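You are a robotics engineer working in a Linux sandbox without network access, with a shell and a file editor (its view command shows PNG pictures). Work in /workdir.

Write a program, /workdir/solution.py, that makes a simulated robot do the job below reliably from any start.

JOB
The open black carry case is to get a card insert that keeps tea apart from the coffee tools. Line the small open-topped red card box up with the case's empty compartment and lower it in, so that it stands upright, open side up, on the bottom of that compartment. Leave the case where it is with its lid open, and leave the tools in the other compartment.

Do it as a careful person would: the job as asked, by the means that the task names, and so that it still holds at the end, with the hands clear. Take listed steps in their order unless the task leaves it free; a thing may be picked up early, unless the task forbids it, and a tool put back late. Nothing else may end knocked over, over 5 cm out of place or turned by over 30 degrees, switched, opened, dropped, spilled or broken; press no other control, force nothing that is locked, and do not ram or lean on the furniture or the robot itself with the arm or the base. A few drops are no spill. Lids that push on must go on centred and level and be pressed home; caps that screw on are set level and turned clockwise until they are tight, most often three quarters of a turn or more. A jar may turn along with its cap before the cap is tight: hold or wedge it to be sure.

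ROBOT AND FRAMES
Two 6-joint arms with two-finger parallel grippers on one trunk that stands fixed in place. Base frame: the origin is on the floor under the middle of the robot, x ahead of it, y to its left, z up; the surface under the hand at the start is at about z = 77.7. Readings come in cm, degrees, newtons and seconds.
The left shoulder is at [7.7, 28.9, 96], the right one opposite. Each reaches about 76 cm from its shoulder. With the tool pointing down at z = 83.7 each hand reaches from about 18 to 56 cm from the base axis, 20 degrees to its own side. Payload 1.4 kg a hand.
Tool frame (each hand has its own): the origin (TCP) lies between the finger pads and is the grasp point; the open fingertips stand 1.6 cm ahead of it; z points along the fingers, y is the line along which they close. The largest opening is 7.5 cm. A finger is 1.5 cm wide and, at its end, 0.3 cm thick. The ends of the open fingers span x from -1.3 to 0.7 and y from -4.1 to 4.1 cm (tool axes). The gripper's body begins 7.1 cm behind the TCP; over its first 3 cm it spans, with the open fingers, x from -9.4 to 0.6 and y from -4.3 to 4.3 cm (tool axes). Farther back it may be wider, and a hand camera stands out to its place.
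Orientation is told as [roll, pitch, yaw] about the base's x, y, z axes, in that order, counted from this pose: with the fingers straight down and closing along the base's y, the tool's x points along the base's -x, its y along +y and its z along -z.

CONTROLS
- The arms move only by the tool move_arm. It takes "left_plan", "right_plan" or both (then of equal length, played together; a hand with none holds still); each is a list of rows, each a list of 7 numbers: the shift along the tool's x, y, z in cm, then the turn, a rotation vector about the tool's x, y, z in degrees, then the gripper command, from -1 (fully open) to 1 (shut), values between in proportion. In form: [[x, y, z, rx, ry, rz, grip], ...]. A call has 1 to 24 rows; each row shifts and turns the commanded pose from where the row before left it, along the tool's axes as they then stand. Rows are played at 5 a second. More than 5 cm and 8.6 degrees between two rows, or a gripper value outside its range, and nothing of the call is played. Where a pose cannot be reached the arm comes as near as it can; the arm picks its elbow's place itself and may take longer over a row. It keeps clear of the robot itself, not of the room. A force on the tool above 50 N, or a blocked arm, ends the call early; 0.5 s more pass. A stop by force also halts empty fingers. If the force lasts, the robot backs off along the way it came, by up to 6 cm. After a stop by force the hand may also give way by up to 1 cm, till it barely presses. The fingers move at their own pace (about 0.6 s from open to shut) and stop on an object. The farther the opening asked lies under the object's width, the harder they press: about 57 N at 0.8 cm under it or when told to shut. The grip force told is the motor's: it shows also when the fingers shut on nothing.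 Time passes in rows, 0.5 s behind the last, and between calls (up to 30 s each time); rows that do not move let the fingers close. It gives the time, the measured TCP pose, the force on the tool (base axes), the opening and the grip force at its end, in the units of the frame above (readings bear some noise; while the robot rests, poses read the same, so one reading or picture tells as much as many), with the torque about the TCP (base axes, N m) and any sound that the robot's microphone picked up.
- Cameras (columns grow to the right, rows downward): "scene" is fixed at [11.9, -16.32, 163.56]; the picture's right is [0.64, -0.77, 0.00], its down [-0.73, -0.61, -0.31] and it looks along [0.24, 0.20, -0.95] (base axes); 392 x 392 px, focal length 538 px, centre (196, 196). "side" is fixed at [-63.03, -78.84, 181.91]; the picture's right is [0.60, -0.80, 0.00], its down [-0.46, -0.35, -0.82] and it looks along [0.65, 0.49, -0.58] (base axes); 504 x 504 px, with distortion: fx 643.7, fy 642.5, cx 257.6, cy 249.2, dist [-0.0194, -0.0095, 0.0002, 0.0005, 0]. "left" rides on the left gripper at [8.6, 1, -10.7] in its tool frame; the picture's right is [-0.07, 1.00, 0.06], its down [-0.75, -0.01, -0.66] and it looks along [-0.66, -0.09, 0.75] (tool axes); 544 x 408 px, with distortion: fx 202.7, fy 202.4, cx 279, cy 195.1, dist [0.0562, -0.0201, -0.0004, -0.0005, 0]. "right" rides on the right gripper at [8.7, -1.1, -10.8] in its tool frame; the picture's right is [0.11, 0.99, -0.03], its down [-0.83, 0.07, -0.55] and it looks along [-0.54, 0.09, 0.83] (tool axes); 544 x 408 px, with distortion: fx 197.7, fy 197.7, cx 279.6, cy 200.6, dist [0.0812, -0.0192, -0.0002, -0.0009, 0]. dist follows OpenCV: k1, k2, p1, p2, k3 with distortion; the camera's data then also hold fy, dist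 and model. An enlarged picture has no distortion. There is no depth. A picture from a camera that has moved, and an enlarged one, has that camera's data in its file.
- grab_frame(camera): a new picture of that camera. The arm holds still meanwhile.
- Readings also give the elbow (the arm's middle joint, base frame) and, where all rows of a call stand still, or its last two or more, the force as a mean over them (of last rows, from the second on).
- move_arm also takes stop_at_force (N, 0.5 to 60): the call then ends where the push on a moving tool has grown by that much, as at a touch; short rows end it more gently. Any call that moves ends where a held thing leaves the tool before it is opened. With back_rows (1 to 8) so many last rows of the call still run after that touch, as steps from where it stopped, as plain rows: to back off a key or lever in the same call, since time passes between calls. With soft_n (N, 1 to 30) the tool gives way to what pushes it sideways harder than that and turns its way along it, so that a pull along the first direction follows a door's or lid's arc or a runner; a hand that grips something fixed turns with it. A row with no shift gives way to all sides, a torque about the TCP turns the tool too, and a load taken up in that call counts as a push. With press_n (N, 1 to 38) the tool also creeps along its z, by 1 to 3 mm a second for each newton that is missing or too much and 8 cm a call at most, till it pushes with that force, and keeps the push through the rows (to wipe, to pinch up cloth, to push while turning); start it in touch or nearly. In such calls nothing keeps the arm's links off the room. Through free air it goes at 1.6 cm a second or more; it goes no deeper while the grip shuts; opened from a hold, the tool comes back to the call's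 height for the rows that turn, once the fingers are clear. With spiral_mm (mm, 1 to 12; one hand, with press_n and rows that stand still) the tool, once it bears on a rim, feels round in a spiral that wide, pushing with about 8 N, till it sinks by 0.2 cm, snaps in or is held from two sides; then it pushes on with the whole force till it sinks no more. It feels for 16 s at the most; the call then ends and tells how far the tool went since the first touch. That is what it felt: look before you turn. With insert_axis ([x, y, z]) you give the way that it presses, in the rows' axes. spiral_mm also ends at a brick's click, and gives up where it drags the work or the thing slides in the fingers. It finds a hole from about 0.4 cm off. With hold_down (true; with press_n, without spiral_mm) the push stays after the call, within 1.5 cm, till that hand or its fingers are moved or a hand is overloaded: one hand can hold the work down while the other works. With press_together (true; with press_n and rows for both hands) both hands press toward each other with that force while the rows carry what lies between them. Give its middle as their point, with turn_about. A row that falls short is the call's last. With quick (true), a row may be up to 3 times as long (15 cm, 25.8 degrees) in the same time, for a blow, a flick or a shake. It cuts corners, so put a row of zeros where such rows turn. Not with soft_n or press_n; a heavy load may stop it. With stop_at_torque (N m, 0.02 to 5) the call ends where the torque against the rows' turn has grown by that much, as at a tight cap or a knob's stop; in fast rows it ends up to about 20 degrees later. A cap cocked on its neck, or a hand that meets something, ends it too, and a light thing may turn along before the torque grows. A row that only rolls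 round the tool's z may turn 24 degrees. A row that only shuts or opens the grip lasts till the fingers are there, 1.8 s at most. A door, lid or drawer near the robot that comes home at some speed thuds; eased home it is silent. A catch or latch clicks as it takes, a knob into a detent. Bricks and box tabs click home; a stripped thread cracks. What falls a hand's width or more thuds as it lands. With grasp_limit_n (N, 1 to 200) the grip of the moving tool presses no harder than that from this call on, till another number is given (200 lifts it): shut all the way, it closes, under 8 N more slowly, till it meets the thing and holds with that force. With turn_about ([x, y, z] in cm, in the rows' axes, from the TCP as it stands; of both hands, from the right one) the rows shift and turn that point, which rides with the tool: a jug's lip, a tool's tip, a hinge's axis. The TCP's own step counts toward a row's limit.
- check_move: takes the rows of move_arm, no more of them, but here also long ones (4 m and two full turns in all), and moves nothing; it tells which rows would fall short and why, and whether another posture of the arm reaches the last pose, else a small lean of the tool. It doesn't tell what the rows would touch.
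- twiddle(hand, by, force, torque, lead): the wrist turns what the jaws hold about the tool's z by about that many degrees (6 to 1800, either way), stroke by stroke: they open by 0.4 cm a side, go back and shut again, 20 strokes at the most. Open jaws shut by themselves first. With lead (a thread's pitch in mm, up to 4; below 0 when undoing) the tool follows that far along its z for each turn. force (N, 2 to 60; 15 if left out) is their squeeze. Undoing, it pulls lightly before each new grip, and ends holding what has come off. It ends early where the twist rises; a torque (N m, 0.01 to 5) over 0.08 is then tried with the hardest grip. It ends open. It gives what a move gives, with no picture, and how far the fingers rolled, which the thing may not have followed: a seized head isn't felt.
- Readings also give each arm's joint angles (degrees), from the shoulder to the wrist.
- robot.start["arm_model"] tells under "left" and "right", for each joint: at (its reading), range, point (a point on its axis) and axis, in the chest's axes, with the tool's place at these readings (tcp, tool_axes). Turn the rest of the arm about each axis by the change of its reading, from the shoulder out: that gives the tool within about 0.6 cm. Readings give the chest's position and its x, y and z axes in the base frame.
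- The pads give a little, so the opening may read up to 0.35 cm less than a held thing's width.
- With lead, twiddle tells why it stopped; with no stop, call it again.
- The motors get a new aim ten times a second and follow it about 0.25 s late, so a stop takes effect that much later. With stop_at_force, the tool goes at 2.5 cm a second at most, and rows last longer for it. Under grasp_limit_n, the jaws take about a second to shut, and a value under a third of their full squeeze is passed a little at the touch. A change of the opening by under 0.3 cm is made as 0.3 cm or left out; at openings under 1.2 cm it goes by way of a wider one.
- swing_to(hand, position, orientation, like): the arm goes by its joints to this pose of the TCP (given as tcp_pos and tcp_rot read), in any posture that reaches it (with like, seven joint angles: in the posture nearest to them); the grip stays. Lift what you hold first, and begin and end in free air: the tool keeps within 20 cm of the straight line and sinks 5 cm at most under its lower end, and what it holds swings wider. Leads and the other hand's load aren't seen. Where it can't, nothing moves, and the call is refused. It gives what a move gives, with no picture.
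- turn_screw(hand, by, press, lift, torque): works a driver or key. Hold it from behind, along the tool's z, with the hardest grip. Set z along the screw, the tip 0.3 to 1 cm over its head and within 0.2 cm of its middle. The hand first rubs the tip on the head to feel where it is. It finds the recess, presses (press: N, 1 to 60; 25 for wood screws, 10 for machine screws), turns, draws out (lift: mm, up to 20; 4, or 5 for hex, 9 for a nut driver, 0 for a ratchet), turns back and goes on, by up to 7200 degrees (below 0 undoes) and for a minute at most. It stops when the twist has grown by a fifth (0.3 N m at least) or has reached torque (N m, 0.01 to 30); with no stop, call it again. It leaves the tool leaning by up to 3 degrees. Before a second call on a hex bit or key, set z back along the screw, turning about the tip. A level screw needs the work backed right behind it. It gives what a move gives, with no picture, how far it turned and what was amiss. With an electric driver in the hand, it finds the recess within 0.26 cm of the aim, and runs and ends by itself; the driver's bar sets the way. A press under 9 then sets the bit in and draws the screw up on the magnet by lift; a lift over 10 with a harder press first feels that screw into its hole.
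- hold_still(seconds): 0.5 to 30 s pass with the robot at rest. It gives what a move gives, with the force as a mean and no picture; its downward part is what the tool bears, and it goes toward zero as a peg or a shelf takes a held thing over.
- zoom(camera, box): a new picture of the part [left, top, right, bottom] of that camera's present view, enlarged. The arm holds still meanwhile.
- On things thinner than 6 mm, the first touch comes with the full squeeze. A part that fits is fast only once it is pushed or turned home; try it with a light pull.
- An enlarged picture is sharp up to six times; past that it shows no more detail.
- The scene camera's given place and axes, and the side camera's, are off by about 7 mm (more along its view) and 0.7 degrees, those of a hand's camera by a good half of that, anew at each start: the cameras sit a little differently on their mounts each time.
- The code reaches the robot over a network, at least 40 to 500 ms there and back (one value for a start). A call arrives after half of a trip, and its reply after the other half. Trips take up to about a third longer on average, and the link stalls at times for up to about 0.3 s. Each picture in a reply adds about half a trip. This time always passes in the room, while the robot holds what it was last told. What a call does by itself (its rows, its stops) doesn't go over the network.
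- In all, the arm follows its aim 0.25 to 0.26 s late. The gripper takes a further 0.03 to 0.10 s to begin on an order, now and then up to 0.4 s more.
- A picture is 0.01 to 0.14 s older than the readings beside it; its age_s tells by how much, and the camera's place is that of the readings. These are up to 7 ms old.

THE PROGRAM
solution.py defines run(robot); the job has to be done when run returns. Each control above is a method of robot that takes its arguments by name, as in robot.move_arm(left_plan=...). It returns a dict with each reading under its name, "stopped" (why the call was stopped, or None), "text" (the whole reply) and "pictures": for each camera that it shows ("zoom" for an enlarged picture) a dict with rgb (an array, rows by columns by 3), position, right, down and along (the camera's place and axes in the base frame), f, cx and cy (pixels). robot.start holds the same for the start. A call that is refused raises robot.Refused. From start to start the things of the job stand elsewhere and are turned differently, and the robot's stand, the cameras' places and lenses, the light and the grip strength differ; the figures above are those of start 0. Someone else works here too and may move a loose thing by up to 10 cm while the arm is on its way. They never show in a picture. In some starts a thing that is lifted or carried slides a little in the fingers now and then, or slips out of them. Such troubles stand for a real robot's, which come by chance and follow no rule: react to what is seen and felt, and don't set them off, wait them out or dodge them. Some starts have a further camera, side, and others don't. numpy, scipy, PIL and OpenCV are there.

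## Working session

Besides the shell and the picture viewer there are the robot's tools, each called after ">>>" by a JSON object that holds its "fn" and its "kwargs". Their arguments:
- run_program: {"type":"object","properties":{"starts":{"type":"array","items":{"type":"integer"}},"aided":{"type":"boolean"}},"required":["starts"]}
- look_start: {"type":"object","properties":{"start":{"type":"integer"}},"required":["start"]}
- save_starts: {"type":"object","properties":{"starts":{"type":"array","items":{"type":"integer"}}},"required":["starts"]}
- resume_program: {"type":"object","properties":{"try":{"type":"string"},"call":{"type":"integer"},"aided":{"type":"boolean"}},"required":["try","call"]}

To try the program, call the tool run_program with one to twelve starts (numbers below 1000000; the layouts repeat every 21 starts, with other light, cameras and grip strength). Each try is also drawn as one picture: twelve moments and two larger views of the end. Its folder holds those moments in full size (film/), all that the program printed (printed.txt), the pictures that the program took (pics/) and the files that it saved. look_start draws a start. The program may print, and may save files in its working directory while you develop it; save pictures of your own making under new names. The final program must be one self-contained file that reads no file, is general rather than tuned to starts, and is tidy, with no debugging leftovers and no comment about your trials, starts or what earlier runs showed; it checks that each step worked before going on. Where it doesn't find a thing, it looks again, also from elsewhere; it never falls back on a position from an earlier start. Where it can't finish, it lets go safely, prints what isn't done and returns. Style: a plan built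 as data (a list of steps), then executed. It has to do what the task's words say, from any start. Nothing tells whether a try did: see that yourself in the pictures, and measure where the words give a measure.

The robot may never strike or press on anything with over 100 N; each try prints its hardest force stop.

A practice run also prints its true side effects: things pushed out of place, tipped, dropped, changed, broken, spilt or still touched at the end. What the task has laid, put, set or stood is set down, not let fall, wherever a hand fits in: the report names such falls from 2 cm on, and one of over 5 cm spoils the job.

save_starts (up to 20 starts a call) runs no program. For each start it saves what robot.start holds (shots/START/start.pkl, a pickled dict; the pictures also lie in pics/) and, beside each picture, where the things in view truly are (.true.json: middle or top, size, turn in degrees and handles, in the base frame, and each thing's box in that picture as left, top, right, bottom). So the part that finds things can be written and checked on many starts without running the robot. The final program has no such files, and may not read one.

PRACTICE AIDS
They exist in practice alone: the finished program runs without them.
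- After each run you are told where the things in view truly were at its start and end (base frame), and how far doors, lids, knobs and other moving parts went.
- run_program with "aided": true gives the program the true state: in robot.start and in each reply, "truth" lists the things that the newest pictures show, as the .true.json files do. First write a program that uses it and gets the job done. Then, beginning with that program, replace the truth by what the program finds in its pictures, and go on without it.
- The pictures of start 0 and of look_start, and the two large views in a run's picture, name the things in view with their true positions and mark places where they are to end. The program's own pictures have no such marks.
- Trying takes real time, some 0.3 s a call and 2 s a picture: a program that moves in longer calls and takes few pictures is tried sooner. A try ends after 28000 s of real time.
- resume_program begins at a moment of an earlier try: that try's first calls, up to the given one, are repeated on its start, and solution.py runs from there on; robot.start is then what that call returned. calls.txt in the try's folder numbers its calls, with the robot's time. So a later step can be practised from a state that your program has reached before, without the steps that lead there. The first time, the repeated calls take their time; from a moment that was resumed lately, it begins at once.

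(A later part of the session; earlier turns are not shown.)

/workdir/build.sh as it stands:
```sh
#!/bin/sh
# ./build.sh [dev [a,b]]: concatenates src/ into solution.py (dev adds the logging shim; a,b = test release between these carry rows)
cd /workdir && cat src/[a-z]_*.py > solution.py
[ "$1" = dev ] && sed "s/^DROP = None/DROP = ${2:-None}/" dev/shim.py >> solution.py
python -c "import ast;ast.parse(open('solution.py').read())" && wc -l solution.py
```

```bash
cd /workdir && cat src/d_motion.py
```

```text
# ---------------------------------------------------------------- motion

FULL_OPENING = 7.5
LONGEST_LEAD = 2.3      # of the aim over a hand that only friction holds back


class Setback(Exception):
    """A step did not work."""


class Body:
    """The robot, with its latest readings and with what each hand was last told.
    `models` are the arms as the motors take them to be, `arms` as the cameras show them."""

    def __init__(self, robot):
        self.robot, self.readings = robot, robot.start
        self.models = {hand: Arm(hand, robot.start) for hand in HANDS}
        self.arms = {hand: Arm(hand, robot.start) for hand in HANDS}
        self.aim = {hand: self.reading(hand) for hand in HANDS}
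        self.opening = {hand: min(self.width(hand), FULL_OPENING) for hand in HANDS}

    def reading(self, hand):
        roll, pitch, yaw = self.readings[hand + "_tcp_rot"]
        return shift(self.readings[hand + "_tcp_pos"]) @ turn(2, yaw) @ turn(1, pitch) @ turn(0, roll) @ turn(1, 180)

    def posture(self, hand):
        return self.models[hand].inverse(self.reading(hand))[0]

    def postures(self):
        return {hand: self.posture(hand) for hand in HANDS}

    def tool(self, hand):
        return self.arms[hand].forward(self.posture(hand))[0]

    def width(self, hand):
        return self.readings[hand + "_width"]

    def lead(self, hand):
        """How far each joint's aim lies beyond the joint."""
        return self.models[hand].inverse(self.aim[hand])[0] - self.posture(hand)

    def rows_through(self, hand, postures, pace):
        """Rows of at most `pace` cm that lead the hand's aim through the postures."""
        model, grip = self.models[hand], 1 - 2 * self.opening[hand] / FULL_OPENING
        rows, here = [], self.aim[hand]
        for pose in model.forward(np.clip(postures, model.low + 1, model.high - 1))[0]:
            way = as_six(inv(here) @ pose)
            count = int(max(length(way[:3]) / pace, length(way[3:]) / min(4 * pace, 7.5))) + 1
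            marks = nudge(np.linspace(0, 1, count + 1)[:, None] * way)
            rows += [[*as_six(inv(a) @ b).tolist(), grip] for a, b in zip(marks, marks[1:])]
            here = pose
        return rows

    def move(self, routes, pace, **options):
        """Leads each hand through its postures."""
        plans = {hand: self.rows_through(hand, postures, pace) for hand, postures in routes.items()}
        count = max(map(len, plans.values()))
        for rows in plans.values():
            rows += [[0.0] * 6 + rows[-1][6:]] * (count - len(rows))
        for first in range(0, count, 24):
            part = {hand + "_plan": rows[first:first + 24] for hand, rows in plans.items()}
            try:
                self.readings = self.robot.move_arm(**part, **options)
            except self.robot.Refused as refusal:
                raise Setback(f"a move was refused: {refusal}") from refusal
            if self.readings["stopped"] or "out of reach" in self.readings["text"]:
                self.aim.update({hand: self.reading(hand) for hand in plans})
                raise Setback(self.readings["stopped"] or "a pose was out of reach")
            for hand in plans:
                for row in part[hand + "_plan"]:
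                    self.aim[hand] = self.aim[hand] @ nudge(np.array(row[:6]))

    def posture_for(self, hand, target):
        posture, spare = self.arms[hand].inverse(target)
        if spare < -1:
            raise Setback(f"the {hand} hand can't reach its place")
        return posture

    def settle(self, hand, target, within=0.2, pace=1.0):
        """Goes straight to the target, and aims past it until the soft joints have got there."""
        wanted = self.posture_for(hand, target)
        lead = self.lead(hand) * (length(target[:3, 3] - self.tool(hand)[:3, 3]) < 2)
        for _ in range(8):
            before = self.tool(hand)[:3, 3]
            self.move({hand: [wanted + lead]}, pace)
            here = self.tool(hand)[:3, 3]
            off = as_six(inv(target) @ self.tool(hand))
            if length(off[:3]) < within and length(off[3:]) < 1.5:
                return
            stuck = length(here - before) < 0.3 * length(off[:3])
            if stuck and length((self.aim[hand] - self.reading(hand))[:3, 3]) > LONGEST_LEAD:
                break
            lead = lead + (wanted - self.posture(hand)) * (1.3 if stuck else 0.85)
        if length(off[:3]) > within + 0.7:
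            raise Setback(f"something holds the {hand} hand back")

    def shift_aim(self, hand, way):
        self.move({hand: [self.models[hand].inverse(shift(way) @ self.aim[hand])[0]]}, 0.4)

    def set_opening(self, hand, opening, **options):
        self.opening[hand] = opening
        self.move({hand: [self.posture(hand) + self.lead(hand)] * 3}, 1.0, **options)

    def way_up(self, hand, height):
        """Postures that take the fingertips straight up; the hand leans as far as the wrist needs."""
        arm, tool, swivel = self.arms[hand], self.tool(hand), self.posture(hand)[0]
        leans = turn(2, swivel) @ turn(1, -np.arange(60.0)) @ turn(2, -swivel) @ shift(-tool[:3, 3]) @ tool
        rises = np.linspace(0, height, int(height / 2) + 2)[1:]
        postures = arm.inverse(shift(tool[:3, 3] + rises[:, None] * UP)[:, None] @ leans)[0]
        return postures[np.arange(len(rises)), (postures[..., 3] < arm.high[3] - 3).argmax(1)]
```

```bash
cd /workdir && cat src/e_job.py; cat dev/shim.py
```

```text
# ---------------------------------------------------------------- the job

CAMERAS = ("scene",) + HANDS
CLEAR_HEIGHT = 113.0        # the hands pass over everything on the table from here up
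# Postures of the left arm, high above the table, from which its camera looks over the work.
LOOKOUTS = np.array([(-8, -22, 78, 93, 0, 22), (14, -22, 78, 93, 0, 45), (-22, -8, 66, 92, 0, 0)], float)
PINCH_FORCE = 50.0
SHUT = 0.06                 # opening of fingers that have nothing between them
LIFT = 4.0                  # of the box over the table
POISE = 3.4                 # of the hand over the grasp, when its fingertips are just over the rim
# How far the box may shift and turn between two looks: as a rule, and when something disturbs it.
STANDING_DRIFT = (0.2, 0.2, 0, 0, 0, 1.5), (1.2, 1.2, 0.3, 5, 2, 5)
HELD_DRIFT = (0.3, 0.1, 0.3, 2, 4, 2), (1, 0.3, 1, 6, 15, 6)
SURE = {"case": 55.0, "box": 9.0}      # merit from which a thing counts as found
ROUNDS = 7


class Job:
    """The steps of the job, and what they know so far."""

    def __init__(self, robot):
        self.body = Body(robot)
        self.estimate = Estimate(self.body.models)
        self.views, self.station = [], 0
        self.empty_side = self.first_spot = self.grasp = self.pinch_posture = None
        self.done = False

    # What is known

    def pose(self, part):
        return self.estimate.pose(part, self.body.postures(), self.estimate.x)[0]

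    def case(self):
        return Case(self.pose("tray"), *self.estimate.x[[SIZE, LID_ANGLE]])

    def room(self, hand=None):
        other = HANDS[hand == "left"]
        balls = self.body.arms[other].balls(self.body.posture(other), self.body.width(other)) if hand else None
        return Room(self.case(), [self.first_spot], balls)

    def held(self):
        """The box's pose in the tool's frame."""
        return inv(self.body.tool(self.grasp.hand)) @ self.pose("box")

    def holds_box(self):
        return self.estimate.holder is not None and self.body.width(self.estimate.holder) > SHUT

    def has_empty_hand_out(self):
        return self.grasp is not None and not self.holds_box()

    def box_is_seated(self):
        case, box = self.case(), self.pose("box")
        off = inv(case.seat(self.empty_side)) @ box
        return (np.abs(off[:3, 3]) < (2.0, 3.3, 1.0)).all() and tilt_of(off) < 6 and abs(wrap(yaw_of(off), 180)) < 8

    # Looking

    def take_pictures(self):
        for hand in HANDS if self.views else ():
            way = length((self.body.posture(hand) - self.views[0].postures[hand]) * JOINT_REACH)
            self.estimate.loosen(JOINT_ERROR[hand], JOINT_DOUBT * min(way / 3, 0.2 + way / 70, 0.8))
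        self.views = [View(camera, self.body.robot.grab_frame(camera=camera)["pictures"][camera], self.body)
                      for camera in CAMERAS]

    def adopt(self, estimate):
        self.estimate = estimate
        for hand, arm in self.body.arms.items():
            arm.error = estimate.x[JOINT_ERROR[hand]]

    def sees_case(self):
        estimate, merit = self.estimate.search(self.views, "case")
        if merit > SURE["case"]:
            self.adopt(estimate)
        return merit > SURE["case"]

    def sees_box(self):
        trials = []
        for rest in RESTS:
            self.estimate.forget_box(rest)
            estimate, merit = self.estimate.search(self.views, "box")
            trials.append((merit - rest.handicap, estimate))
        merit, estimate = max(trials, key=lambda trial: trial[0])
        if merit > SURE["box"]:
            self.adopt(estimate)
        return merit > SURE["box"]

    def sees_tools(self):
        shine = {side: max(self.estimate.shine(view, side) for view in self.views) for side in (-1, 1)}
        if max(shine.values()) > 2 * min(shine.values()) + 0.01:
            self.empty_side = min(shine, key=shine.get)
        return self.empty_side is not None

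    def look_round(self, sees):
        """Tries one lookout after the other, until the pictures show what is sought."""
        for _ in LOOKOUTS:
            if sees():
                return
            self.go_to_lookouts((self.station + 1) % len(LOOKOUTS))
            self.take_pictures()
            self.estimate.observe(self.views, sorted(self.estimate.known))
        raise Setback("it shows from nowhere")

    def look(self):
        """Brings the estimate up to date, provided that both things are about where they should be."""
        self.take_pictures()
        trials = []
        for handicap, drift in zip((0, 4), HELD_DRIFT if self.estimate.holder else STANDING_DRIFT):
            estimate = self.estimate.copy()
            estimate.loosen(CASE_SPOT, (0.1, 0.1, 0.3))
            estimate.loosen(BOX_POSE, drift)
            seen, missed = estimate.observe(self.views, list(PARTS))
            trials.append((seen["box"] - handicap, estimate, seen, missed))
        _, estimate, seen, missed = max(trials, key=lambda trial: trial[0])
        for thing in PARTS:
            if missed[thing] > 3 * seen[thing] + 20:
                if thing == "case":
                    self.sees_case()
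                raise Setback(f"the {thing} is not where it was")
        self.adopt(estimate)

    # Moving

    def travel(self, goal, pace=3.0, **load):
        hand = self.grasp.hand
        path, gap = plan_path(self.body.arms[hand], self.room(hand), self.body.posture(hand), goal,
                              self.body.opening[hand], **load)
        if gap < 0.5:
            raise Setback("there is no free way")
        self.body.move({hand: path[1:]}, pace)

    def guide(self, target, within):
        """Steers the hand by sight to a pose, which each look may change."""
        for _ in range(4):
            self.body.settle(self.grasp.hand, target(), 0.6 * within)
            self.look()
            off = as_six(inv(target()) @ self.body.tool(self.grasp.hand))
            if length(off[:3]) < within and length(off[3:]) < 3:
                return
        if length(off[:3]) > 2 * within:
            raise Setback("the hand doesn't get to its place")

    def lookout(self, hand, number=0):
        side = self.body.arms[hand].side
        return LOOKOUTS[number] * (side, 1, 1, 1, side, side)

    def go_to_lookouts(self, number):
        self.station = number
        self.body.move({hand: np.linspace(self.body.posture(hand), self.lookout(hand, number), 9)[1:]
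                        for hand in HANDS}, 3.5)

    def at_box(self, height):
        return self.pose("box") @ shift(height * UP) @ self.grasp.tool

    def at_target(self, height):
        """The tool's pose that holds the box over its target, as level and true as the arm allows."""
        hand, tool, size = self.grasp.hand, inv(self.held()), self.estimate.x[SIZE]
        angles = grid(*[(0, -3, 3, -7, 7, -12, 12)] * 2, (0, -4, 4))
        boxes = nudge(np.c_[0 * angles, angles])
        boxes[:, 2, 3] -= place(boxes, BOX_CORNERS * size)[..., 2].min(1)
        boxes = self.pose("tray") @ self.grasp.target @ boxes
        cost = station_cost(self.body.arms[hand], self.room(hand), boxes, tool, RELEASE_OPENING)
        return shift(height * UP) @ boxes[np.argmin(cost + 0.3 * (angles ** 2).sum(1))] @ tool

    def clearance(self):
        """Height of the box's lowest corner over its target."""
        box = inv(self.pose("tray") @ self.grasp.target) @ self.pose("box")
        return place(box, BOX_CORNERS * self.estimate.x[SIZE])[:, 2].min()

    # Steps

    def raise_hands(self):
        away = [hand for hand in HANDS if np.abs(self.body.posture(hand) - self.lookout(hand)).max() > 5]
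        if away:
            rises = {hand: max(CLEAR_HEIGHT - self.body.tool(hand)[2, 3], 0) for hand in away}
            self.body.move({hand: self.body.way_up(hand, rises[hand]) for hand in away}, 3.0)
            self.go_to_lookouts(0)

    def find_case(self):
        self.estimate.forget_box()
        self.take_pictures()
        self.look_round(self.sees_case)

    def find_box(self):
        self.look_round(self.sees_box)
        if self.first_spot is None:
            self.first_spot = self.pose("box")[:3, 3]

    def find_empty_compartment(self):
        if self.empty_side is None:
            self.look_round(self.sees_tools)
        self.done = self.box_is_seated()

    def reach_over_box(self):
        room, box, offsets = self.room(), self.pose("box"), np.linspace(-1.6, 1.6, 5)
        seats = [room.case.seat(self.empty_side, offset) for offset in offsets]
        grasp = choose_grasp(self.body.arms, room, box, seats, offsets ** 2, stopovers_near(room, self.first_spot))
        if grasp.cost > 90:
            raise Setback("no hand can take the box where it is")
        on_case = inv(room.case.pose)
        flip = inv(box) @ grasp.source
        self.grasp = Grasp(grasp.hand, flip @ grasp.tool, on_case @ box, on_case @ grasp.target @ inv(flip), grasp.cost)
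        self.body.opening[grasp.hand] = PICK_OPENING
        self.travel(self.body.posture_for(grasp.hand, self.at_box(HOVER)), box=box)
        self.look()

    def line_up_fingers(self):
        self.guide(lambda: self.at_box(POISE), 0.4)

    def pinch_wall(self):
        hand = self.grasp.hand
        self.body.settle(hand, self.at_box(0), 0.3)
        self.look()
        if length(self.at_box(0)[:3, 3] - self.body.tool(hand)[:3, 3]) > 1.3:
            raise Setback("the wall is not well between the fingers")
        self.body.set_opening(hand, 0, grasp_limit_n=PINCH_FORCE)
        if not SHUT < self.body.width(hand) < 1.2:
            raise Setback("the fingers did not shut on the wall")
        self.estimate.fix_box_to(hand, self.held())
        self.pinch_posture = self.body.posture(hand)

    def lift_box(self):
        hand, size = self.grasp.hand, self.estimate.x[SIZE]
        corners = place(inv(self.pose("tray")) @ self.pose("box"), BOX_CORNERS * size)
        height = CASE_FLOOR + HOVER if outline_distance(corners, CASE_HALF * size).min() < 0 else LIFT
        self.body.settle(hand, shift(max(height - corners[:, 2].min(), 0) * UP) @ self.body.tool(hand), 0.8)
        self.look()

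    def carry_box(self):
        self.travel(self.body.posture_for(self.grasp.hand, self.at_target(HOVER)), 2.5, held=self.held())
        self.look()

    def line_up_box(self):
        self.guide(lambda: self.at_target(HOVER - 1.5), 0.4)

    def lower_box(self):
        hand, lag = self.grasp.hand, 0.0
        self.guide(lambda: self.at_target(1.8), 0.5)
        for _ in range(12):
            before = self.clearance()
            step = np.clip(before / 2, 0.35, 0.9)
            self.body.shift_aim(hand, -step * UP)
            sunk = before - self.clearance()
            lag = lag + step - sunk if sunk < 0.5 * step else 0.0
            if self.clearance() < -1 or self.clearance() < 0.8 and lag > 0.45:
                break
        self.body.shift_aim(hand, min(lag, 0.7) * UP)
        self.look()
        if self.clearance() > 0.9:
            raise Setback("the box doesn't get to the bottom")

    def put_box_back(self):
        hand = self.grasp.hand
        tool = self.body.arms[hand].forward(self.pinch_posture)[0]
        self.body.move({hand: self.body.way_up(hand, LIFT)}, 1.0)
        self.travel(self.body.posture_for(hand, shift(HOVER * UP) @ tool), 2.5, held=self.held())
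        self.body.settle(hand, tool, 0.5)

    def let_go(self):
        hand = self.grasp.hand
        if self.estimate.holder:
            self.estimate.stand_box(self.pose("box"), (self.pose("tray") @ self.grasp.target)[2, 3])
        self.body.set_opening(hand, max(self.body.opening[hand], RELEASE_OPENING))
        if self.body.width(hand) < RELEASE_OPENING / 2:
            raise Setback("the fingers don't open")

    def lift_hand(self):
        self.body.move({self.grasp.hand: self.body.way_up(self.grasp.hand, HOVER)}, 1.0)

    def withdraw(self):
        self.travel(self.lookout(self.grasp.hand), box=self.pose("box"))
        self.grasp = None

    def check_box(self):
        self.look()
        self.done = self.box_is_seated()
        if not self.done:
            raise Setback("the box does not stand in the compartment yet")

    def perform(self, plan):
        """Executes the steps in turn, until one fails or the job is done."""
        for name, step in plan:
            try:
                step(self)
            except Setback as setback:
                print(f"Could not {name}: {setback}.")
                return
            if self.done:
                return


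FIND = [
    ("raise the hands for a clear view", Job.raise_hands),
    ("find the case", Job.find_case),
    ("find the box", Job.find_box),
    ("find the empty compartment", Job.find_empty_compartment),
    ("bring the hands back from looking round", Job.raise_hands),
]
TAKE = [
    ("bring a hand over the box", Job.reach_over_box),
    ("line the fingers up with a wall of the box", Job.line_up_fingers),
    ("pinch that wall", Job.pinch_wall),
]
INSERT = [
    ("lift the box", Job.lift_box),
    ("carry the box over", Job.carry_box),
    ("line the box up", Job.line_up_box),
    ("lower the box", Job.lower_box),
    ("let go of the box", Job.let_go),
    ("lift the hand off the box", Job.lift_hand),
    ("see that the box has stayed", Job.look),
    ("take the hand away", Job.withdraw),
    ("confirm the result", Job.check_box),
]
PUT_BACK = [
    ("put the box back", Job.put_box_back),
    ("let go of the box", Job.let_go),
]
BACK_OFF = [
    ("open the fingers", Job.let_go),
    ("lift the hand", Job.lift_hand),
    ("take the hand away", Job.withdraw),
]
PLAN = FIND + TAKE + INSERT
# After a setback, each of these plans is executed if its condition holds.
RECOVERY = [(Job.holds_box, INSERT), (Job.holds_box, PUT_BACK), (Job.has_empty_hand_out, BACK_OFF)]


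def run(robot):
    job = Job(robot)
    for _ in range(ROUNDS):
        if not job.holds_box():
            job.perform(PLAN)
        for applies, plan in RECOVERY:
            if applies(job):
                job.perform(plan)
        if job.done:
            print("Done: the box stands upright in the empty compartment.")
            return
    print("Not done: the box does not stand in the empty compartment.")


# ---- dev shim
import pickle, time, builtins, functools, traceback
_run = run
DROP = None
def run(robot):
    global print
    log = open('log.txt', 'w'); say = builtins.print
    def note(*a): say(*a, file=log, flush=True)
    def print(*a): note('>>', *a); say(*a)
    np.set_printoptions(precision=2, suppress=True, linewidth=200)
    phase = ['', 0]; calls = []; T = {t['name']: t for t in robot.start.get('truth') or []}
    def slim(r): return dict(r, pictures={c: dict(p, rgb=None) for c, p in r['pictures'].items()}, truth=[t for t in r.get('truth') or [] if t['name'] in ('tea box', 'carry case')])
    class Rec:
        start = robot.start; Refused = robot.Refused
        def __getattr__(self, name):
            def call(**kw):
                if DROP and name == 'move_arm' and phase[0] == 'carry_box' and not phase[1]:
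                    phase[1] = 1; key = [k for k in kw if k.endswith('_plan')][0]; n = DROP[0] + int(robot.start['left_tcp_pos'][0] * 100) % (DROP[1] - DROP[0]); note('     DROP at', n)
                    kw = {key: [row[:6] + [0.8 if i >= n - 3 else 1] for i, row in enumerate(kw[key][:n])]}; calls.append((name, kw, slim(robot.move_arm(**kw))))
                    kw = {key: [[0] * 6 + [1]] * 3}; r = dict(robot.move_arm(**kw), stopped='test drop')
                else: r = getattr(robot, name)(**kw)
                calls.append((name, kw, slim(r)))
                for t in r.get('truth') or []: T[t['name']] = t
                return r
            return call
    def state(j):
        s = ''
        if 'tea box' in T and len(j.estimate.known) == 2:
            b, c = T['tea box'], T['carry case']; C = shift([*c['centre'][:2], c['foot_top_z'][0]]) @ turn(2, c['yaw']); sz = c['size'][0] / 31
            true = place(inv(C), np.array([b['centre']]))[0]; rel = inv(j.pose('tray')) @ j.pose('box')
            s = 'true %s yaw %.0f tilt %.0f foot %.1f | err %s %.1f tilt %.0f' % (true, wrap(b['yaw'] - c['yaw'] - 90, 180), b['tilt'], b['foot_top_z'][0] - C[2, 3], place(rel, np.array([[0, 0, 3.9 * sz]]))[0] - true, wrap(yaw_of(rel) - b['yaw'] + c['yaw'], 180), tilt_of(rel))
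        if j.grasp:
            h = j.grasp.hand; s += ' | %s w %.2f F %s grip %s j %s' % (h[0], j.body.width(h), j.body.readings[h + '_force'], inv(j.held())[:3, 3], j.estimate.x[JOINT_ERROR[h]].round(1))
            if j.estimate.holder: s += ' rot %s' % (as_six(j.held() @ j.grasp.tool)[3:] * (np.sign(j.held()[1, 3]), 1, 1)).round(0)
        return s
    def wrap_method(cls, name, after):
        f = getattr(cls, name)
        def g(self, *a, **k):
            r = f(self, *a, **k); after(self, a, r); return r
        setattr(cls, name, g)
    wrap_method(Estimate, 'observe', lambda e, a, r: len(a[1]) == 2 and note('     obs c %.0f/%.0f b %.0f/%.0f' % (r[0]['case'], r[1]['case'], r[0]['box'], r[1]['box'])))
    wrap_method(Estimate, 'search', lambda e, a, r: note('     search', a[1], '%.0f' % r[1], r[0].x[:7] if a[1] == 'case' else r[0].x[6:13]))
    wrap_method(Estimate, 'shine', lambda e, a, r: r and note('     shine', a[0].camera, a[1], '%.3f' % r))
    cg = choose_grasp
    def cg2(*a):
        g = cg(*a); note('     grasp', g.hand, '%.1f' % g.cost, g.tool[:3, 3], 'lean %.0f' % (180 - tilt_of(g.source @ g.tool)), 'to', (inv(a[1].case.pose) @ g.target)[:3, 3]); return g
    pp = plan_path
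    def pp2(*a, **k):
        r = pp(*a, **k); note('     gap %.1f' % r[1]); return r
    globals().update(choose_grasp=cg2, plan_path=pp2)
    perform = Job.perform
    def logged(name, step):
        def g(j):
            phase[0] = step.__name__
            try: step(j)
            finally: note('%-14s #%d t %.0f cpu %.0f' % (step.__name__[:14], len(calls), j.body.readings['t'], time.process_time()), state(j))
        return name, g
    Job.perform = lambda self, plan: perform(self, [logged(*s) for s in plan])
    try: _run(Rec())
    except Exception: note(traceback.format_exc()); raise
    finally:
        if type(robot).__name__ != 'Replay': pickle.dump(dict(start=slim(robot.start), calls=calls), open('calls.pkl', 'wb'))
```

```bash
cd /workdir && ./build.sh dev && grep -n "^DROP" solution.py && cat dev/summ.py && ls runs | tail -8
```

```text
1412 solution.py
1354:DROP = None
import sys,glob,re,pickle,numpy as np
np.set_printoptions(precision=1,suppress=True)
def arr(s): return np.array(s.replace(',',' ').split(),float)
for d in sorted(glob.glob(f'/workdir/runs/{sys.argv[1]}_start*'),key=lambda s:int(s.split('start')[-1])):
    L=open(d+'/log.txt').read().split('\n'); k=int(d.split('start')[-1]); o=f'{k}(L{k%21})'
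    def last(p): 
        c=[l for l in L if l.strip().startswith(p)]; return c[-1] if c else ''
    def g(l,key):
        m=re.search(key+r' \[([^\]]*)\]',l); return arr(m.group(1)) if m else None
    o+=''.join((' c' if 'case' in l else '/')+l.split()[2] for l in L if l.strip().startswith('search'))
    gr=last('grasp').split()
    if gr: o+=f" {gr[1][0]}{gr[2]} {'S' if abs(g(last('grasp'),gr[2])[0])>4 else 'L'}{gr[gr.index('lean')+1]}"
    o+=' gap%.1f'%min([float(l.split()[1]) for l in L if l.strip().startswith('gap')]+[99])
    m=re.search(r'tilt (\S+) foot',last('pinch')); o+=' pt'+m.group(1) if m else ''
    o+=f" rot{g(last('lift_box'),'rot')}{g(last('line_up_box'),'rot')} arr{g(last('carry'),'err')} low{g(last('lower'),'err')}"
    m=re.search(r'tilt (\S+) foot (\S+)',last('lower')); o+=' t%s f%s'%m.groups() if m else ''
    m=[l for l in L if ' true [' in l]
    if m: o+=f" end{g(m[-1],'true')} "+' '.join(re.search(r'yaw (\S+) tilt (\S+)',m[-1]).groups())
    o+=' minb%.0f'%min([float(l.split()[-1].split('/')[0]) for l in L if l.strip().startswith('obs')]+[99])
    print(re.sub(r'\[ +','[',re.sub(r' +',' ',o)).replace('. ',' ').replace('.]',']'), sum(l.startswith('>> Could') for l in L) or '', '' if 'Done' in L[-2] else 'NOTDONE')
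012_start66
012_start71
013_start65
013_start69
013_start70
013_start73
013_start76
013_start80
```

>>> {"fn": "run_program", "kwargs": {"starts": [84,87,68,92,75,82,83,38], "aided": true}}

```text
start 84: the program ran to its end; ended at 93 s after 66 calls; force stops 0; side effects: none; picture: runs/014_start84/film.png
truly, at the start (base frame, cm): tea box middle [39.4, -21.5, 81.7], turned 52.0 degrees; carry case right compartment top [40.8, 5.2, 78.5], turned -169.0 degrees; case lid middle [52.0, -9.5, 92.9], turned to 105.0 degrees (shut 0.0, open 105.0); carry case middle [48.7, 6.8, 80.3], turned -169.0 degrees; dosing funnel middle [57.5, 4.9, 80.2], turned -166.0 degrees; press lever middle [60.5, -42.5, 103.1], turned to -0.0 degrees (shut 0.0, open 110.0); press piston middle [64.8, -36.4, 95.3], slid to -0.0 (shut -0.1, open 8.9); coffee scoop middle [55.4, 12.4, 79.6], turned -161.0 degrees; brew cylinder middle [64.5, -36.7, 94.0], turned -124.0 degrees; filter basket middle [64.1, -34.1, 89.7], turned 107.0 degrees; zip slider middle [58.1, 20.8, 82.3], slid to 23.93 (shut 0.0, open 23.9); lever espresso press middle [62.1, -40.4, 91.8], turned -125.0 degrees; cut glass bowl middle [63.8, -36.3, 81.8], turned -97.0 degrees; rubber cup pad middle [64.4, -37.1, 78.6], turned -125.0 degrees; glass carafe middle [37.2, -63.8, 86.5], turned -62.0 degrees
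truly, at the end (base frame, cm): tea box middle [40.8, 4.8, 82.5], turned 101.0 degrees; carry case right compartment top [40.8, 5.2, 78.5], turned -169.0 degrees; case lid middle [52.0, -9.5, 92.9], turned to 105.0 degrees (shut 0.0, open 105.0); press lever middle [60.5, -42.5, 103.1], turned to -0.0 degrees (shut 0.0, open 110.0); press piston middle [64.8, -36.4, 95.3], slid to -0.0 (shut -0.1, open 8.9); brew cylinder middle [64.5, -36.7, 94.0], turned -124.0 degrees; zip slider middle [58.1, 20.8, 82.3], slid to 23.93 (shut 0.0, open 23.9); filter basket middle [64.1, -34.1, 89.7], turned 107.0 degrees; carry case middle [48.7, 6.8, 80.3], turned -169.0 degrees
truly, parts that move: case lid turns from 0 (shut) to 105 (open) degrees: 105 at the start, 105 to 105 on the way, 105 at the end; press lever turns from 0 (shut) to 110 (open) degrees: -0 at the start, -0 to -0 on the way, -0 at the end; press piston slides from -1 (shut) to 89 (open) mm: -0 at the start, -0 to -0 on the way, -0 at the end; zip slider slides from 0 (shut) to 239 (open) mm: 239.3 at the start, 239.3 to 239.3 on the way, 239.3 at the end; mill crank turns from 0 (shut) to 360 (open) degrees: -0 at the start, -0 to -0 on the way, -0 at the end; dial turns from 0 (shut) to 355 (open) degrees: 0 at the start, 0 to 0 on the way, 0 at the end
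Done: the box stands upright in the empty compartment.

start 87: the program ran to its end; ended at 135 s after 76 calls; force stops 0; side effects: none; picture: runs/014_start87/film.png
truly, at the start (base frame, cm): tea box middle [48.9, -4.9, 75.0], turned -80.0 degrees; carry case right compartment top [60.9, 27.6, 72.1], turned 18.0 degrees; dosing funnel middle [45.6, 26.0, 73.6], turned 21.0 degrees; case lid middle [49.0, 39.8, 85.3], turned to 105.0 degrees (shut 0.0, open 105.0); coffee scoop middle [48.4, 19.4, 73.0], turned 26.0 degrees; zip slider middle [46.9, 11.4, 75.6], slid to 22.03 (shut 0.0, open 22.0); carry case middle [53.9, 25.2, 73.7], turned 18.0 degrees; long spoon middle [47.7, -58.0, 71.9], turned -85.0 degrees; dial middle [67.6, 42.4, 75.8], turned to 0.0 degrees (shut 0.0, open 355.0); glass carafe middle [63.7, -47.8, 79.4], turned -68.0 degrees; kitchen timer middle [67.6, 42.4, 72.9], turned -107.0 degrees; tamping mat middle [53.2, -66.6, 71.4], turned -98.0 degrees
truly, at the end (base frame, cm): tea box middle [60.5, 27.4, 75.8], turned -72.0 degrees; carry case right compartment top [60.9, 27.6, 72.1], turned 18.0 degrees; case lid middle [49.0, 39.8, 85.3], turned to 105.0 degrees (shut 0.0, open 105.0); dosing funnel middle [45.6, 26.0, 73.6], turned 21.0 degrees; coffee scoop middle [48.4, 19.4, 73.0], turned 26.0 degrees; zip slider middle [46.9, 11.4, 75.6], slid to 22.03 (shut 0.0, open 22.0)
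truly, parts that move: case lid turns from 0 (shut) to 105 (open) degrees: 105 at the start, 105 to 105 on the way, 105 at the end; zip slider slides from 0 (shut) to 220 (open) mm: 220.3 at the start, 220.3 to 220.3 on the way, 220.3 at the end; dial turns from 0 (shut) to 355 (open) degrees: 0 at the start, 0 to 0 on the way, 0 at the end; press piston slides from -1 (shut) to 82 (open) mm: -0 at the start, -0 to -0 on the way, -0 at the end; press lever turns from 0 (shut) to 110 (open) degrees: -0 at the start, -0 to -0 on the way, -0 at the end
Could not bring a hand over the box: the box is not where it was.
Done: the box stands upright in the empty compartment.

start 68: the program ran to its end; ended at 87 s after 66 calls; force stops 0; side effects: none; picture: runs/014_start68/film.png
truly, at the start (base frame, cm): tea box middle [55.1, -3.8, 74.4], turned -165.0 degrees; carry case right compartment top [60.4, 21.5, 71.4], turned 13.0 degrees; lid middle [52.0, -27.3, 89.7], turned -44.0 degrees; long life milk carton middle [52.0, -27.3, 80.3], turned -44.0 degrees; case lid middle [49.8, 34.7, 84.6], turned to 105.0 degrees (shut 0.0, open 105.0); dosing funnel middle [45.2, 21.3, 73.1], turned 16.0 degrees; coffee scoop middle [47.3, 14.5, 72.5], turned 21.0 degrees; zip slider middle [45.1, 6.7, 74.9], slid to 21.91 (shut 0.0, open 21.9); carry case middle [53.3, 19.8, 73.1], turned 13.0 degrees; press lever middle [71.4, -31.1, 93.9], turned to -0.0 degrees (shut 0.0, open 110.0); press piston middle [74.2, -24.8, 86.8], slid to -0.0 (shut -0.1, open 8.1); brew cylinder middle [74.1, -25.1, 85.6], turned -115.0 degrees; filter basket middle [73.3, -22.9, 81.7], turned 117.0 degrees; lever espresso press middle [72.5, -28.8, 83.6], turned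 -115.0 degrees; cut glass bowl middle [73.4, -24.9, 74.4], turned -86.0 degrees; glass carafe middle [56.4, -49.8, 78.8], turned -70.0 degrees
truly, at the end (base frame, cm): tea box middle [60.7, 21.2, 75.1], turned -77.0 degrees; carry case right compartment top [60.4, 21.5, 71.4], turned 13.0 degrees; lid middle [52.0, -27.3, 89.7], turned -44.0 degrees; case lid middle [49.8, 34.7, 84.6], turned to 105.0 degrees (shut 0.0, open 105.0); long life milk carton middle [52.0, -27.3, 80.3], turned -44.0 degrees; dosing funnel middle [45.2, 21.3, 73.1], turned 16.0 degrees
truly, parts that move: case lid turns from 0 (shut) to 105 (open) degrees: 105 at the start, 105 to 105 on the way, 105 at the end; zip slider slides from 0 (shut) to 219 (open) mm: 219.1 at the start, 219.1 to 219.1 on the way, 219.1 at the end; press lever turns from 0 (shut) to 110 (open) degrees: -0 at the start, -0 to -0 on the way, -0 at the end; press piston slides from -1 (shut) to 81 (open) mm: -0 at the start, -0 to -0 on the way, -0 at the end; mill crank turns from 0 (shut) to 360 (open) degrees: -0 at the start, -0 to -0 on the way, -0 at the end; dial turns from 0 (shut) to 355 (open) degrees: 0 at the start, 0 to 0 on the way, 0 at the end
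Done: the box stands upright in the empty compartment.

start 92: the program ran to its end; ended at 131 s after 80 calls; force stops 0; side effects: none; picture: runs/014_start92/film.png
truly, at the start (base frame, cm): tea box middle [45.3, -14.6, 72.0], turned -67.0 degrees; carry case right compartment top [46.4, 23.2, 69.1], turned 88.0 degrees; case lid middle [31.3, 16.4, 82.0], turned to 105.0 degrees (shut 0.0, open 105.0); glass carafe middle [51.4, -49.2, 76.3], turned -70.0 degrees; dosing funnel middle [42.8, 8.7, 70.8], turned 91.0 degrees; carry case middle [46.2, 16.0, 70.8], turned 88.0 degrees; coffee scoop middle [49.7, 9.1, 70.2], turned 96.0 degrees; tamping mat middle [52.3, -65.2, 68.5], turned -94.0 degrees; coffee tamper middle [53.9, -66.2, 70.7], turned -84.0 degrees; long spoon middle [51.9, -59.5, 69.0], turned -44.0 degrees; coffee leveller middle [51.6, -71.1, 70.5], turned -84.0 degrees; zip slider middle [56.5, 5.0, 72.6], slid to 21.44 (shut 0.0, open 21.4); cream pot lid middle [68.4, -53.0, 71.9], turned -119.0 degrees; used tissue middle [48.7, -80.1, 69.2], its own corners [[55.0, -79.8, 68.7], [48.2, -75.6, 69.2], [42.6, -80.0, 68.5], [49.1, -84.2, 69.6]], 70% lying open; cream pot middle [68.4, -53.0, 70.2], turned -119.0 degrees; lid middle [69.3, 1.5, 87.0], turned 29.0 degrees
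truly, at the end (base frame, cm): tea box middle [46.8, 22.9, 72.7], turned -1.0 degrees; carry case right compartment top [46.4, 23.2, 69.1], turned 88.0 degrees; case lid middle [31.3, 16.4, 82.0], turned to 105.0 degrees (shut 0.0, open 105.0)
truly, parts that move: case lid turns from 0 (shut) to 105 (open) degrees: 105 at the start, 105 to 105 on the way, 105 at the end; zip slider slides from 0 (shut) to 214 (open) mm: 214.4 at the start, 214.4 to 214.4 on the way, 214.4 at the end; press piston slides from -1 (shut) to 79 (open) mm: -0 at the start, -0 to -0 on the way, -0 at the end; press lever turns from 0 (shut) to 110 (open) degrees: -0 at the start, -0 to -0 on the way, -0 at the end; dial turns from 0 (shut) to 355 (open) degrees: 0 at the start, 0 to 0 on the way, 0 at the end; mill crank turns from 0 (shut) to 360 (open) degrees: -0 at the start, -0 to -0 on the way, -0 at the end
Could not line the fingers up with a wall of the box: the box is not where it was.
Done: the box stands upright in the empty compartment.

start 75: the program ran to its end; ended at 66 s after 35 calls; force stops 0; side effects: none; picture: runs/014_start75/film.png
truly, at the start (base frame, cm): tea box middle [51.6, -14.4, 76.5], turned -115.0 degrees; carry case right compartment top [61.0, 7.2, 73.5], turned -5.0 degrees; dosing funnel middle [46.0, 12.0, 75.1], turned -3.0 degrees; case lid middle [54.9, 23.6, 86.9], turned to 105.0 degrees (shut 0.0, open 105.0); coffee scoop middle [46.0, 4.7, 74.6], turned 2.0 degrees; zip slider middle [41.2, -2.1, 77.0], slid to 22.51 (shut 0.0, open 22.5); carry case middle [53.4, 7.9, 75.2], turned -5.0 degrees; tumbler middle [52.9, -37.0, 77.3], turned 168.0 degrees; press lever middle [69.9, -36.5, 96.6], turned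 to -0.0 degrees (shut 0.0, open 110.0); press piston middle [73.7, -30.6, 89.3], slid to -0.0 (shut -0.1, open 8.3); brew cylinder middle [73.5, -30.9, 88.0], turned -123.0 degrees; filter basket middle [73.1, -28.5, 84.0], turned 108.0 degrees; glass carafe middle [50.2, -54.1, 81.0], turned -142.0 degrees; cut glass bowl middle [71.6, -33.3, 76.4], turned -101.0 degrees; lever espresso press middle [71.3, -34.4, 86.0], turned -124.0 degrees; rubber cup pad middle [72.1, -34.0, 73.5], turned -130.0 degrees
truly, at the end (base frame, cm): tea box middle [59.3, 6.7, 77.2], turned -94.0 degrees; carry case right compartment top [61.0, 7.2, 73.5], turned -5.0 degrees; case lid middle [54.9, 23.6, 86.9], turned to 105.0 degrees (shut 0.0, open 105.0); dosing funnel middle [46.0, 12.0, 75.1], turned -3.0 degrees; tumbler middle [52.9, -37.0, 77.3], turned 168.0 degrees
truly, parts that move: case lid turns from 0 (shut) to 105 (open) degrees: 105 at the start, 105 to 105 on the way, 105 at the end; zip slider slides from 0 (shut) to 225 (open) mm: 225.1 at the start, 225.1 to 225.1 on the way, 225.1 at the end; press lever turns from 0 (shut) to 110 (open) degrees: -0 at the start, -0 to -0 on the way, -0 at the end; press piston slides from -1 (shut) to 83 (open) mm: -0 at the start, -0 to -0 on the way, -0 at the end; mill crank turns from 0 (shut) to 360 (open) degrees: -0 at the start, -0 to -0 on the way, -0 at the end; dial turns from 0 (shut) to 355 (open) degrees: 0 at the start, 0 to 0 on the way, 0 at the end
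Could not carry the box over: stopped in row 6 (left hand): the held thing left the tool; the commanded pose is now the measured one.
Done: the box stands upright in the empty compartment.

start 82: the program ran to its end; ended at 84 s after 70 calls; force stops 0; side effects: none; picture: runs/014_start82/film.png
truly, at the start (base frame, cm): tea box middle [51.9, -13.7, 82.2], turned -145.0 degrees; carry case right compartment top [67.1, 7.8, 79.0], turned 3.0 degrees; dosing funnel middle [50.7, 10.4, 80.6], turned 6.0 degrees; coffee scoop middle [51.8, 2.8, 80.1], turned 11.0 degrees; zip slider middle [47.9, -5.2, 82.8], slid to 23.87 (shut 0.0, open 23.9); case lid middle [58.2, 23.9, 93.3], turned to 105.0 degrees (shut 0.0, open 105.0); carry case middle [59.1, 7.3, 80.8], turned 3.0 degrees; glass carafe middle [55.7, -59.4, 87.0], turned -43.0 degrees
truly, at the end (base frame, cm): tea box middle [67.4, 7.5, 83.0], turned -87.0 degrees; carry case right compartment top [67.1, 7.8, 79.0], turned 3.0 degrees; case lid middle [58.2, 23.9, 93.3], turned to 105.0 degrees (shut 0.0, open 105.0); dosing funnel middle [50.7, 10.4, 80.6], turned 6.0 degrees; zip slider middle [47.9, -5.2, 82.8], slid to 23.87 (shut 0.0, open 23.9); steel milk jug middle [56.1, 45.5, 84.1], turned 159.0 degrees
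truly, parts that move: zip slider slides from 0 (shut) to 239 (open) mm: 238.7 at the start, 238.7 to 238.7 on the way, 238.7 at the end; case lid turns from 0 (shut) to 105 (open) degrees: 105 at the start, 105 to 105 on the way, 105 at the end; press piston slides from -1 (shut) to 88 (open) mm: -0 at the start, -0 to -0 on the way, -0 at the end; press lever turns from 0 (shut) to 110 (open) degrees: -0 at the start, -0 to -0 on the way, -0 at the end; dial turns from 0 (shut) to 355 (open) degrees: 0 at the start, 0 to 0 on the way, 0 at the end; mill crank turns from 0 (shut) to 360 (open) degrees: -0 at the start, -0 to -0 on the way, -0 at the end
Done: the box stands upright in the empty compartment.

start 83: the program ran to its end; ended at 97 s after 87 calls; force stops 0; side effects: none; picture: runs/014_start83/film.png
truly, at the start (base frame, cm): tea box middle [42.2, -22.3, 73.9], turned 116.0 degrees; carry case right compartment top [47.9, 14.2, 71.1], turned 100.0 degrees; case lid middle [34.3, 4.5, 84.0], turned to 105.0 degrees (shut 0.0, open 105.0); dosing funnel middle [47.2, -0.9, 72.6], turned 102.0 degrees; carry case middle [49.2, 7.0, 72.7], turned 100.0 degrees; coffee scoop middle [54.1, 0.9, 72.2], turned 107.0 degrees; press lever middle [68.8, -36.7, 93.2], turned to -0.0 degrees (shut 0.0, open 110.0); zip slider middle [61.6, -1.8, 74.5], slid to 21.62 (shut 0.0, open 21.6); brew cylinder middle [71.7, -31.0, 85.0], turned -117.0 degrees; filter basket middle [71.0, -28.7, 81.1], turned 115.0 degrees; cast iron weight middle [53.7, 36.0, 76.8], turned 57.0 degrees; lever espresso press middle [70.0, -34.5, 83.1], turned -117.0 degrees
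truly, at the end (base frame, cm): tea box middle [48.1, 14.6, 74.7], turned -170.0 degrees; carry case right compartment top [47.9, 14.2, 71.1], turned 100.0 degrees; case lid middle [34.3, 4.5, 84.0], turned to 105.0 degrees (shut 0.0, open 105.0)
truly, parts that move: case lid turns from 0 (shut) to 105 (open) degrees: 105 at the start, 105 to 105 on the way, 105 at the end; press lever turns from 0 (shut) to 110 (open) degrees: -0 at the start, -0 to -0 on the way, -0 at the end; zip slider slides from 0 (shut) to 216 (open) mm: 216.2 at the start, 216.2 to 216.2 on the way, 216.2 at the end; press piston slides from -1 (shut) to 80 (open) mm: -0 at the start, -0 to -0 on the way, -0 at the end; dial turns from 0 (shut) to 355 (open) degrees: 0 at the start, 0 to 0 on the way, 0 at the end; mill crank turns from 0 (shut) to 360 (open) degrees: -0 at the start, -0 to -0 on the way, -0 at the end
Done: the box stands upright in the empty compartment.

start 38: the program ran to its end; ended at 79 s after 57 calls; force stops 0; side effects: none; picture: runs/014_start38/film.png
truly, at the start (base frame, cm): tea box middle [39.0, 3.6, 83.7], turned -56.0 degrees; carry case right compartment top [50.0, 30.2, 80.5], turned 0.0 degrees; zip slider middle [29.7, 18.1, 84.4], slid to 24.35 (shut 0.0, open 24.3); coffee scoop middle [34.1, 25.9, 81.6], turned 8.0 degrees; dosing funnel middle [33.5, 33.8, 82.3], turned 3.0 degrees; carry case middle [41.9, 30.2, 82.3], turned 0.0 degrees; case lid middle [41.8, 47.1, 95.1], turned to 105.0 degrees (shut 0.0, open 105.0); washing-up liquid middle [54.1, -18.1, 91.5], turned 82.0 degrees; glass carafe middle [45.7, -59.3, 88.6], turned -34.0 degrees; press lever middle [67.9, -29.3, 105.5], turned to -0.0 degrees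 (shut 0.0, open 110.0); cut glass bowl middle [68.9, -24.9, 83.7], turned -83.0 degrees; press piston middle [71.0, -22.3, 97.6], slid to -0.0 (shut -0.1, open 9.0); brew cylinder middle [70.9, -22.7, 96.2], turned -114.0 degrees; filter basket middle [70.0, -20.2, 91.9], turned 118.0 degrees; rubber cup pad middle [69.6, -25.5, 80.6], turned -111.0 degrees; lever espresso press middle [69.1, -26.8, 94.0], turned -115.0 degrees
truly, at the end (base frame, cm): tea box middle [49.7, 30.2, 84.6], turned 90.0 degrees; carry case right compartment top [50.1, 30.2, 80.5], turned 0.0 degrees; case lid middle [41.8, 47.1, 95.1], turned to 105.0 degrees (shut 0.0, open 105.0); zip slider middle [29.7, 18.1, 84.4], slid to 24.35 (shut 0.0, open 24.3); dosing funnel middle [33.5, 33.8, 82.3], turned 3.0 degrees; coffee scoop middle [34.1, 25.9, 81.6], turned 8.0 degrees; carry case middle [41.9, 30.2, 82.3], turned 0.0 degrees; washing-up liquid middle [54.1, -18.1, 91.5], turned 82.0 degrees; press lever middle [67.9, -29.3, 105.5], turned to -0.0 degrees (shut 0.0, open 110.0); glass carafe middle [45.7, -59.3, 88.6], turned -34.0 degrees
truly, parts that move: zip slider slides from 0 (shut) to 243 (open) mm: 243.5 at the start, 243.5 to 243.5 on the way, 243.5 at the end; case lid turns from 0 (shut) to 105 (open) degrees: 105 at the start, 105 to 105 on the way, 105 at the end; press lever turns from 0 (shut) to 110 (open) degrees: -0 at the start, -0 to -0 on the way, -0 at the end; press piston slides from -1 (shut) to 90 (open) mm: -0 at the start, -0 to -0 on the way, -0 at the end; mill crank turns from 0 (shut) to 360 (open) degrees: -0 at the start, -0 to -0 on the way, -0 at the end
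Done: the box stands upright in the empty compartment.
```

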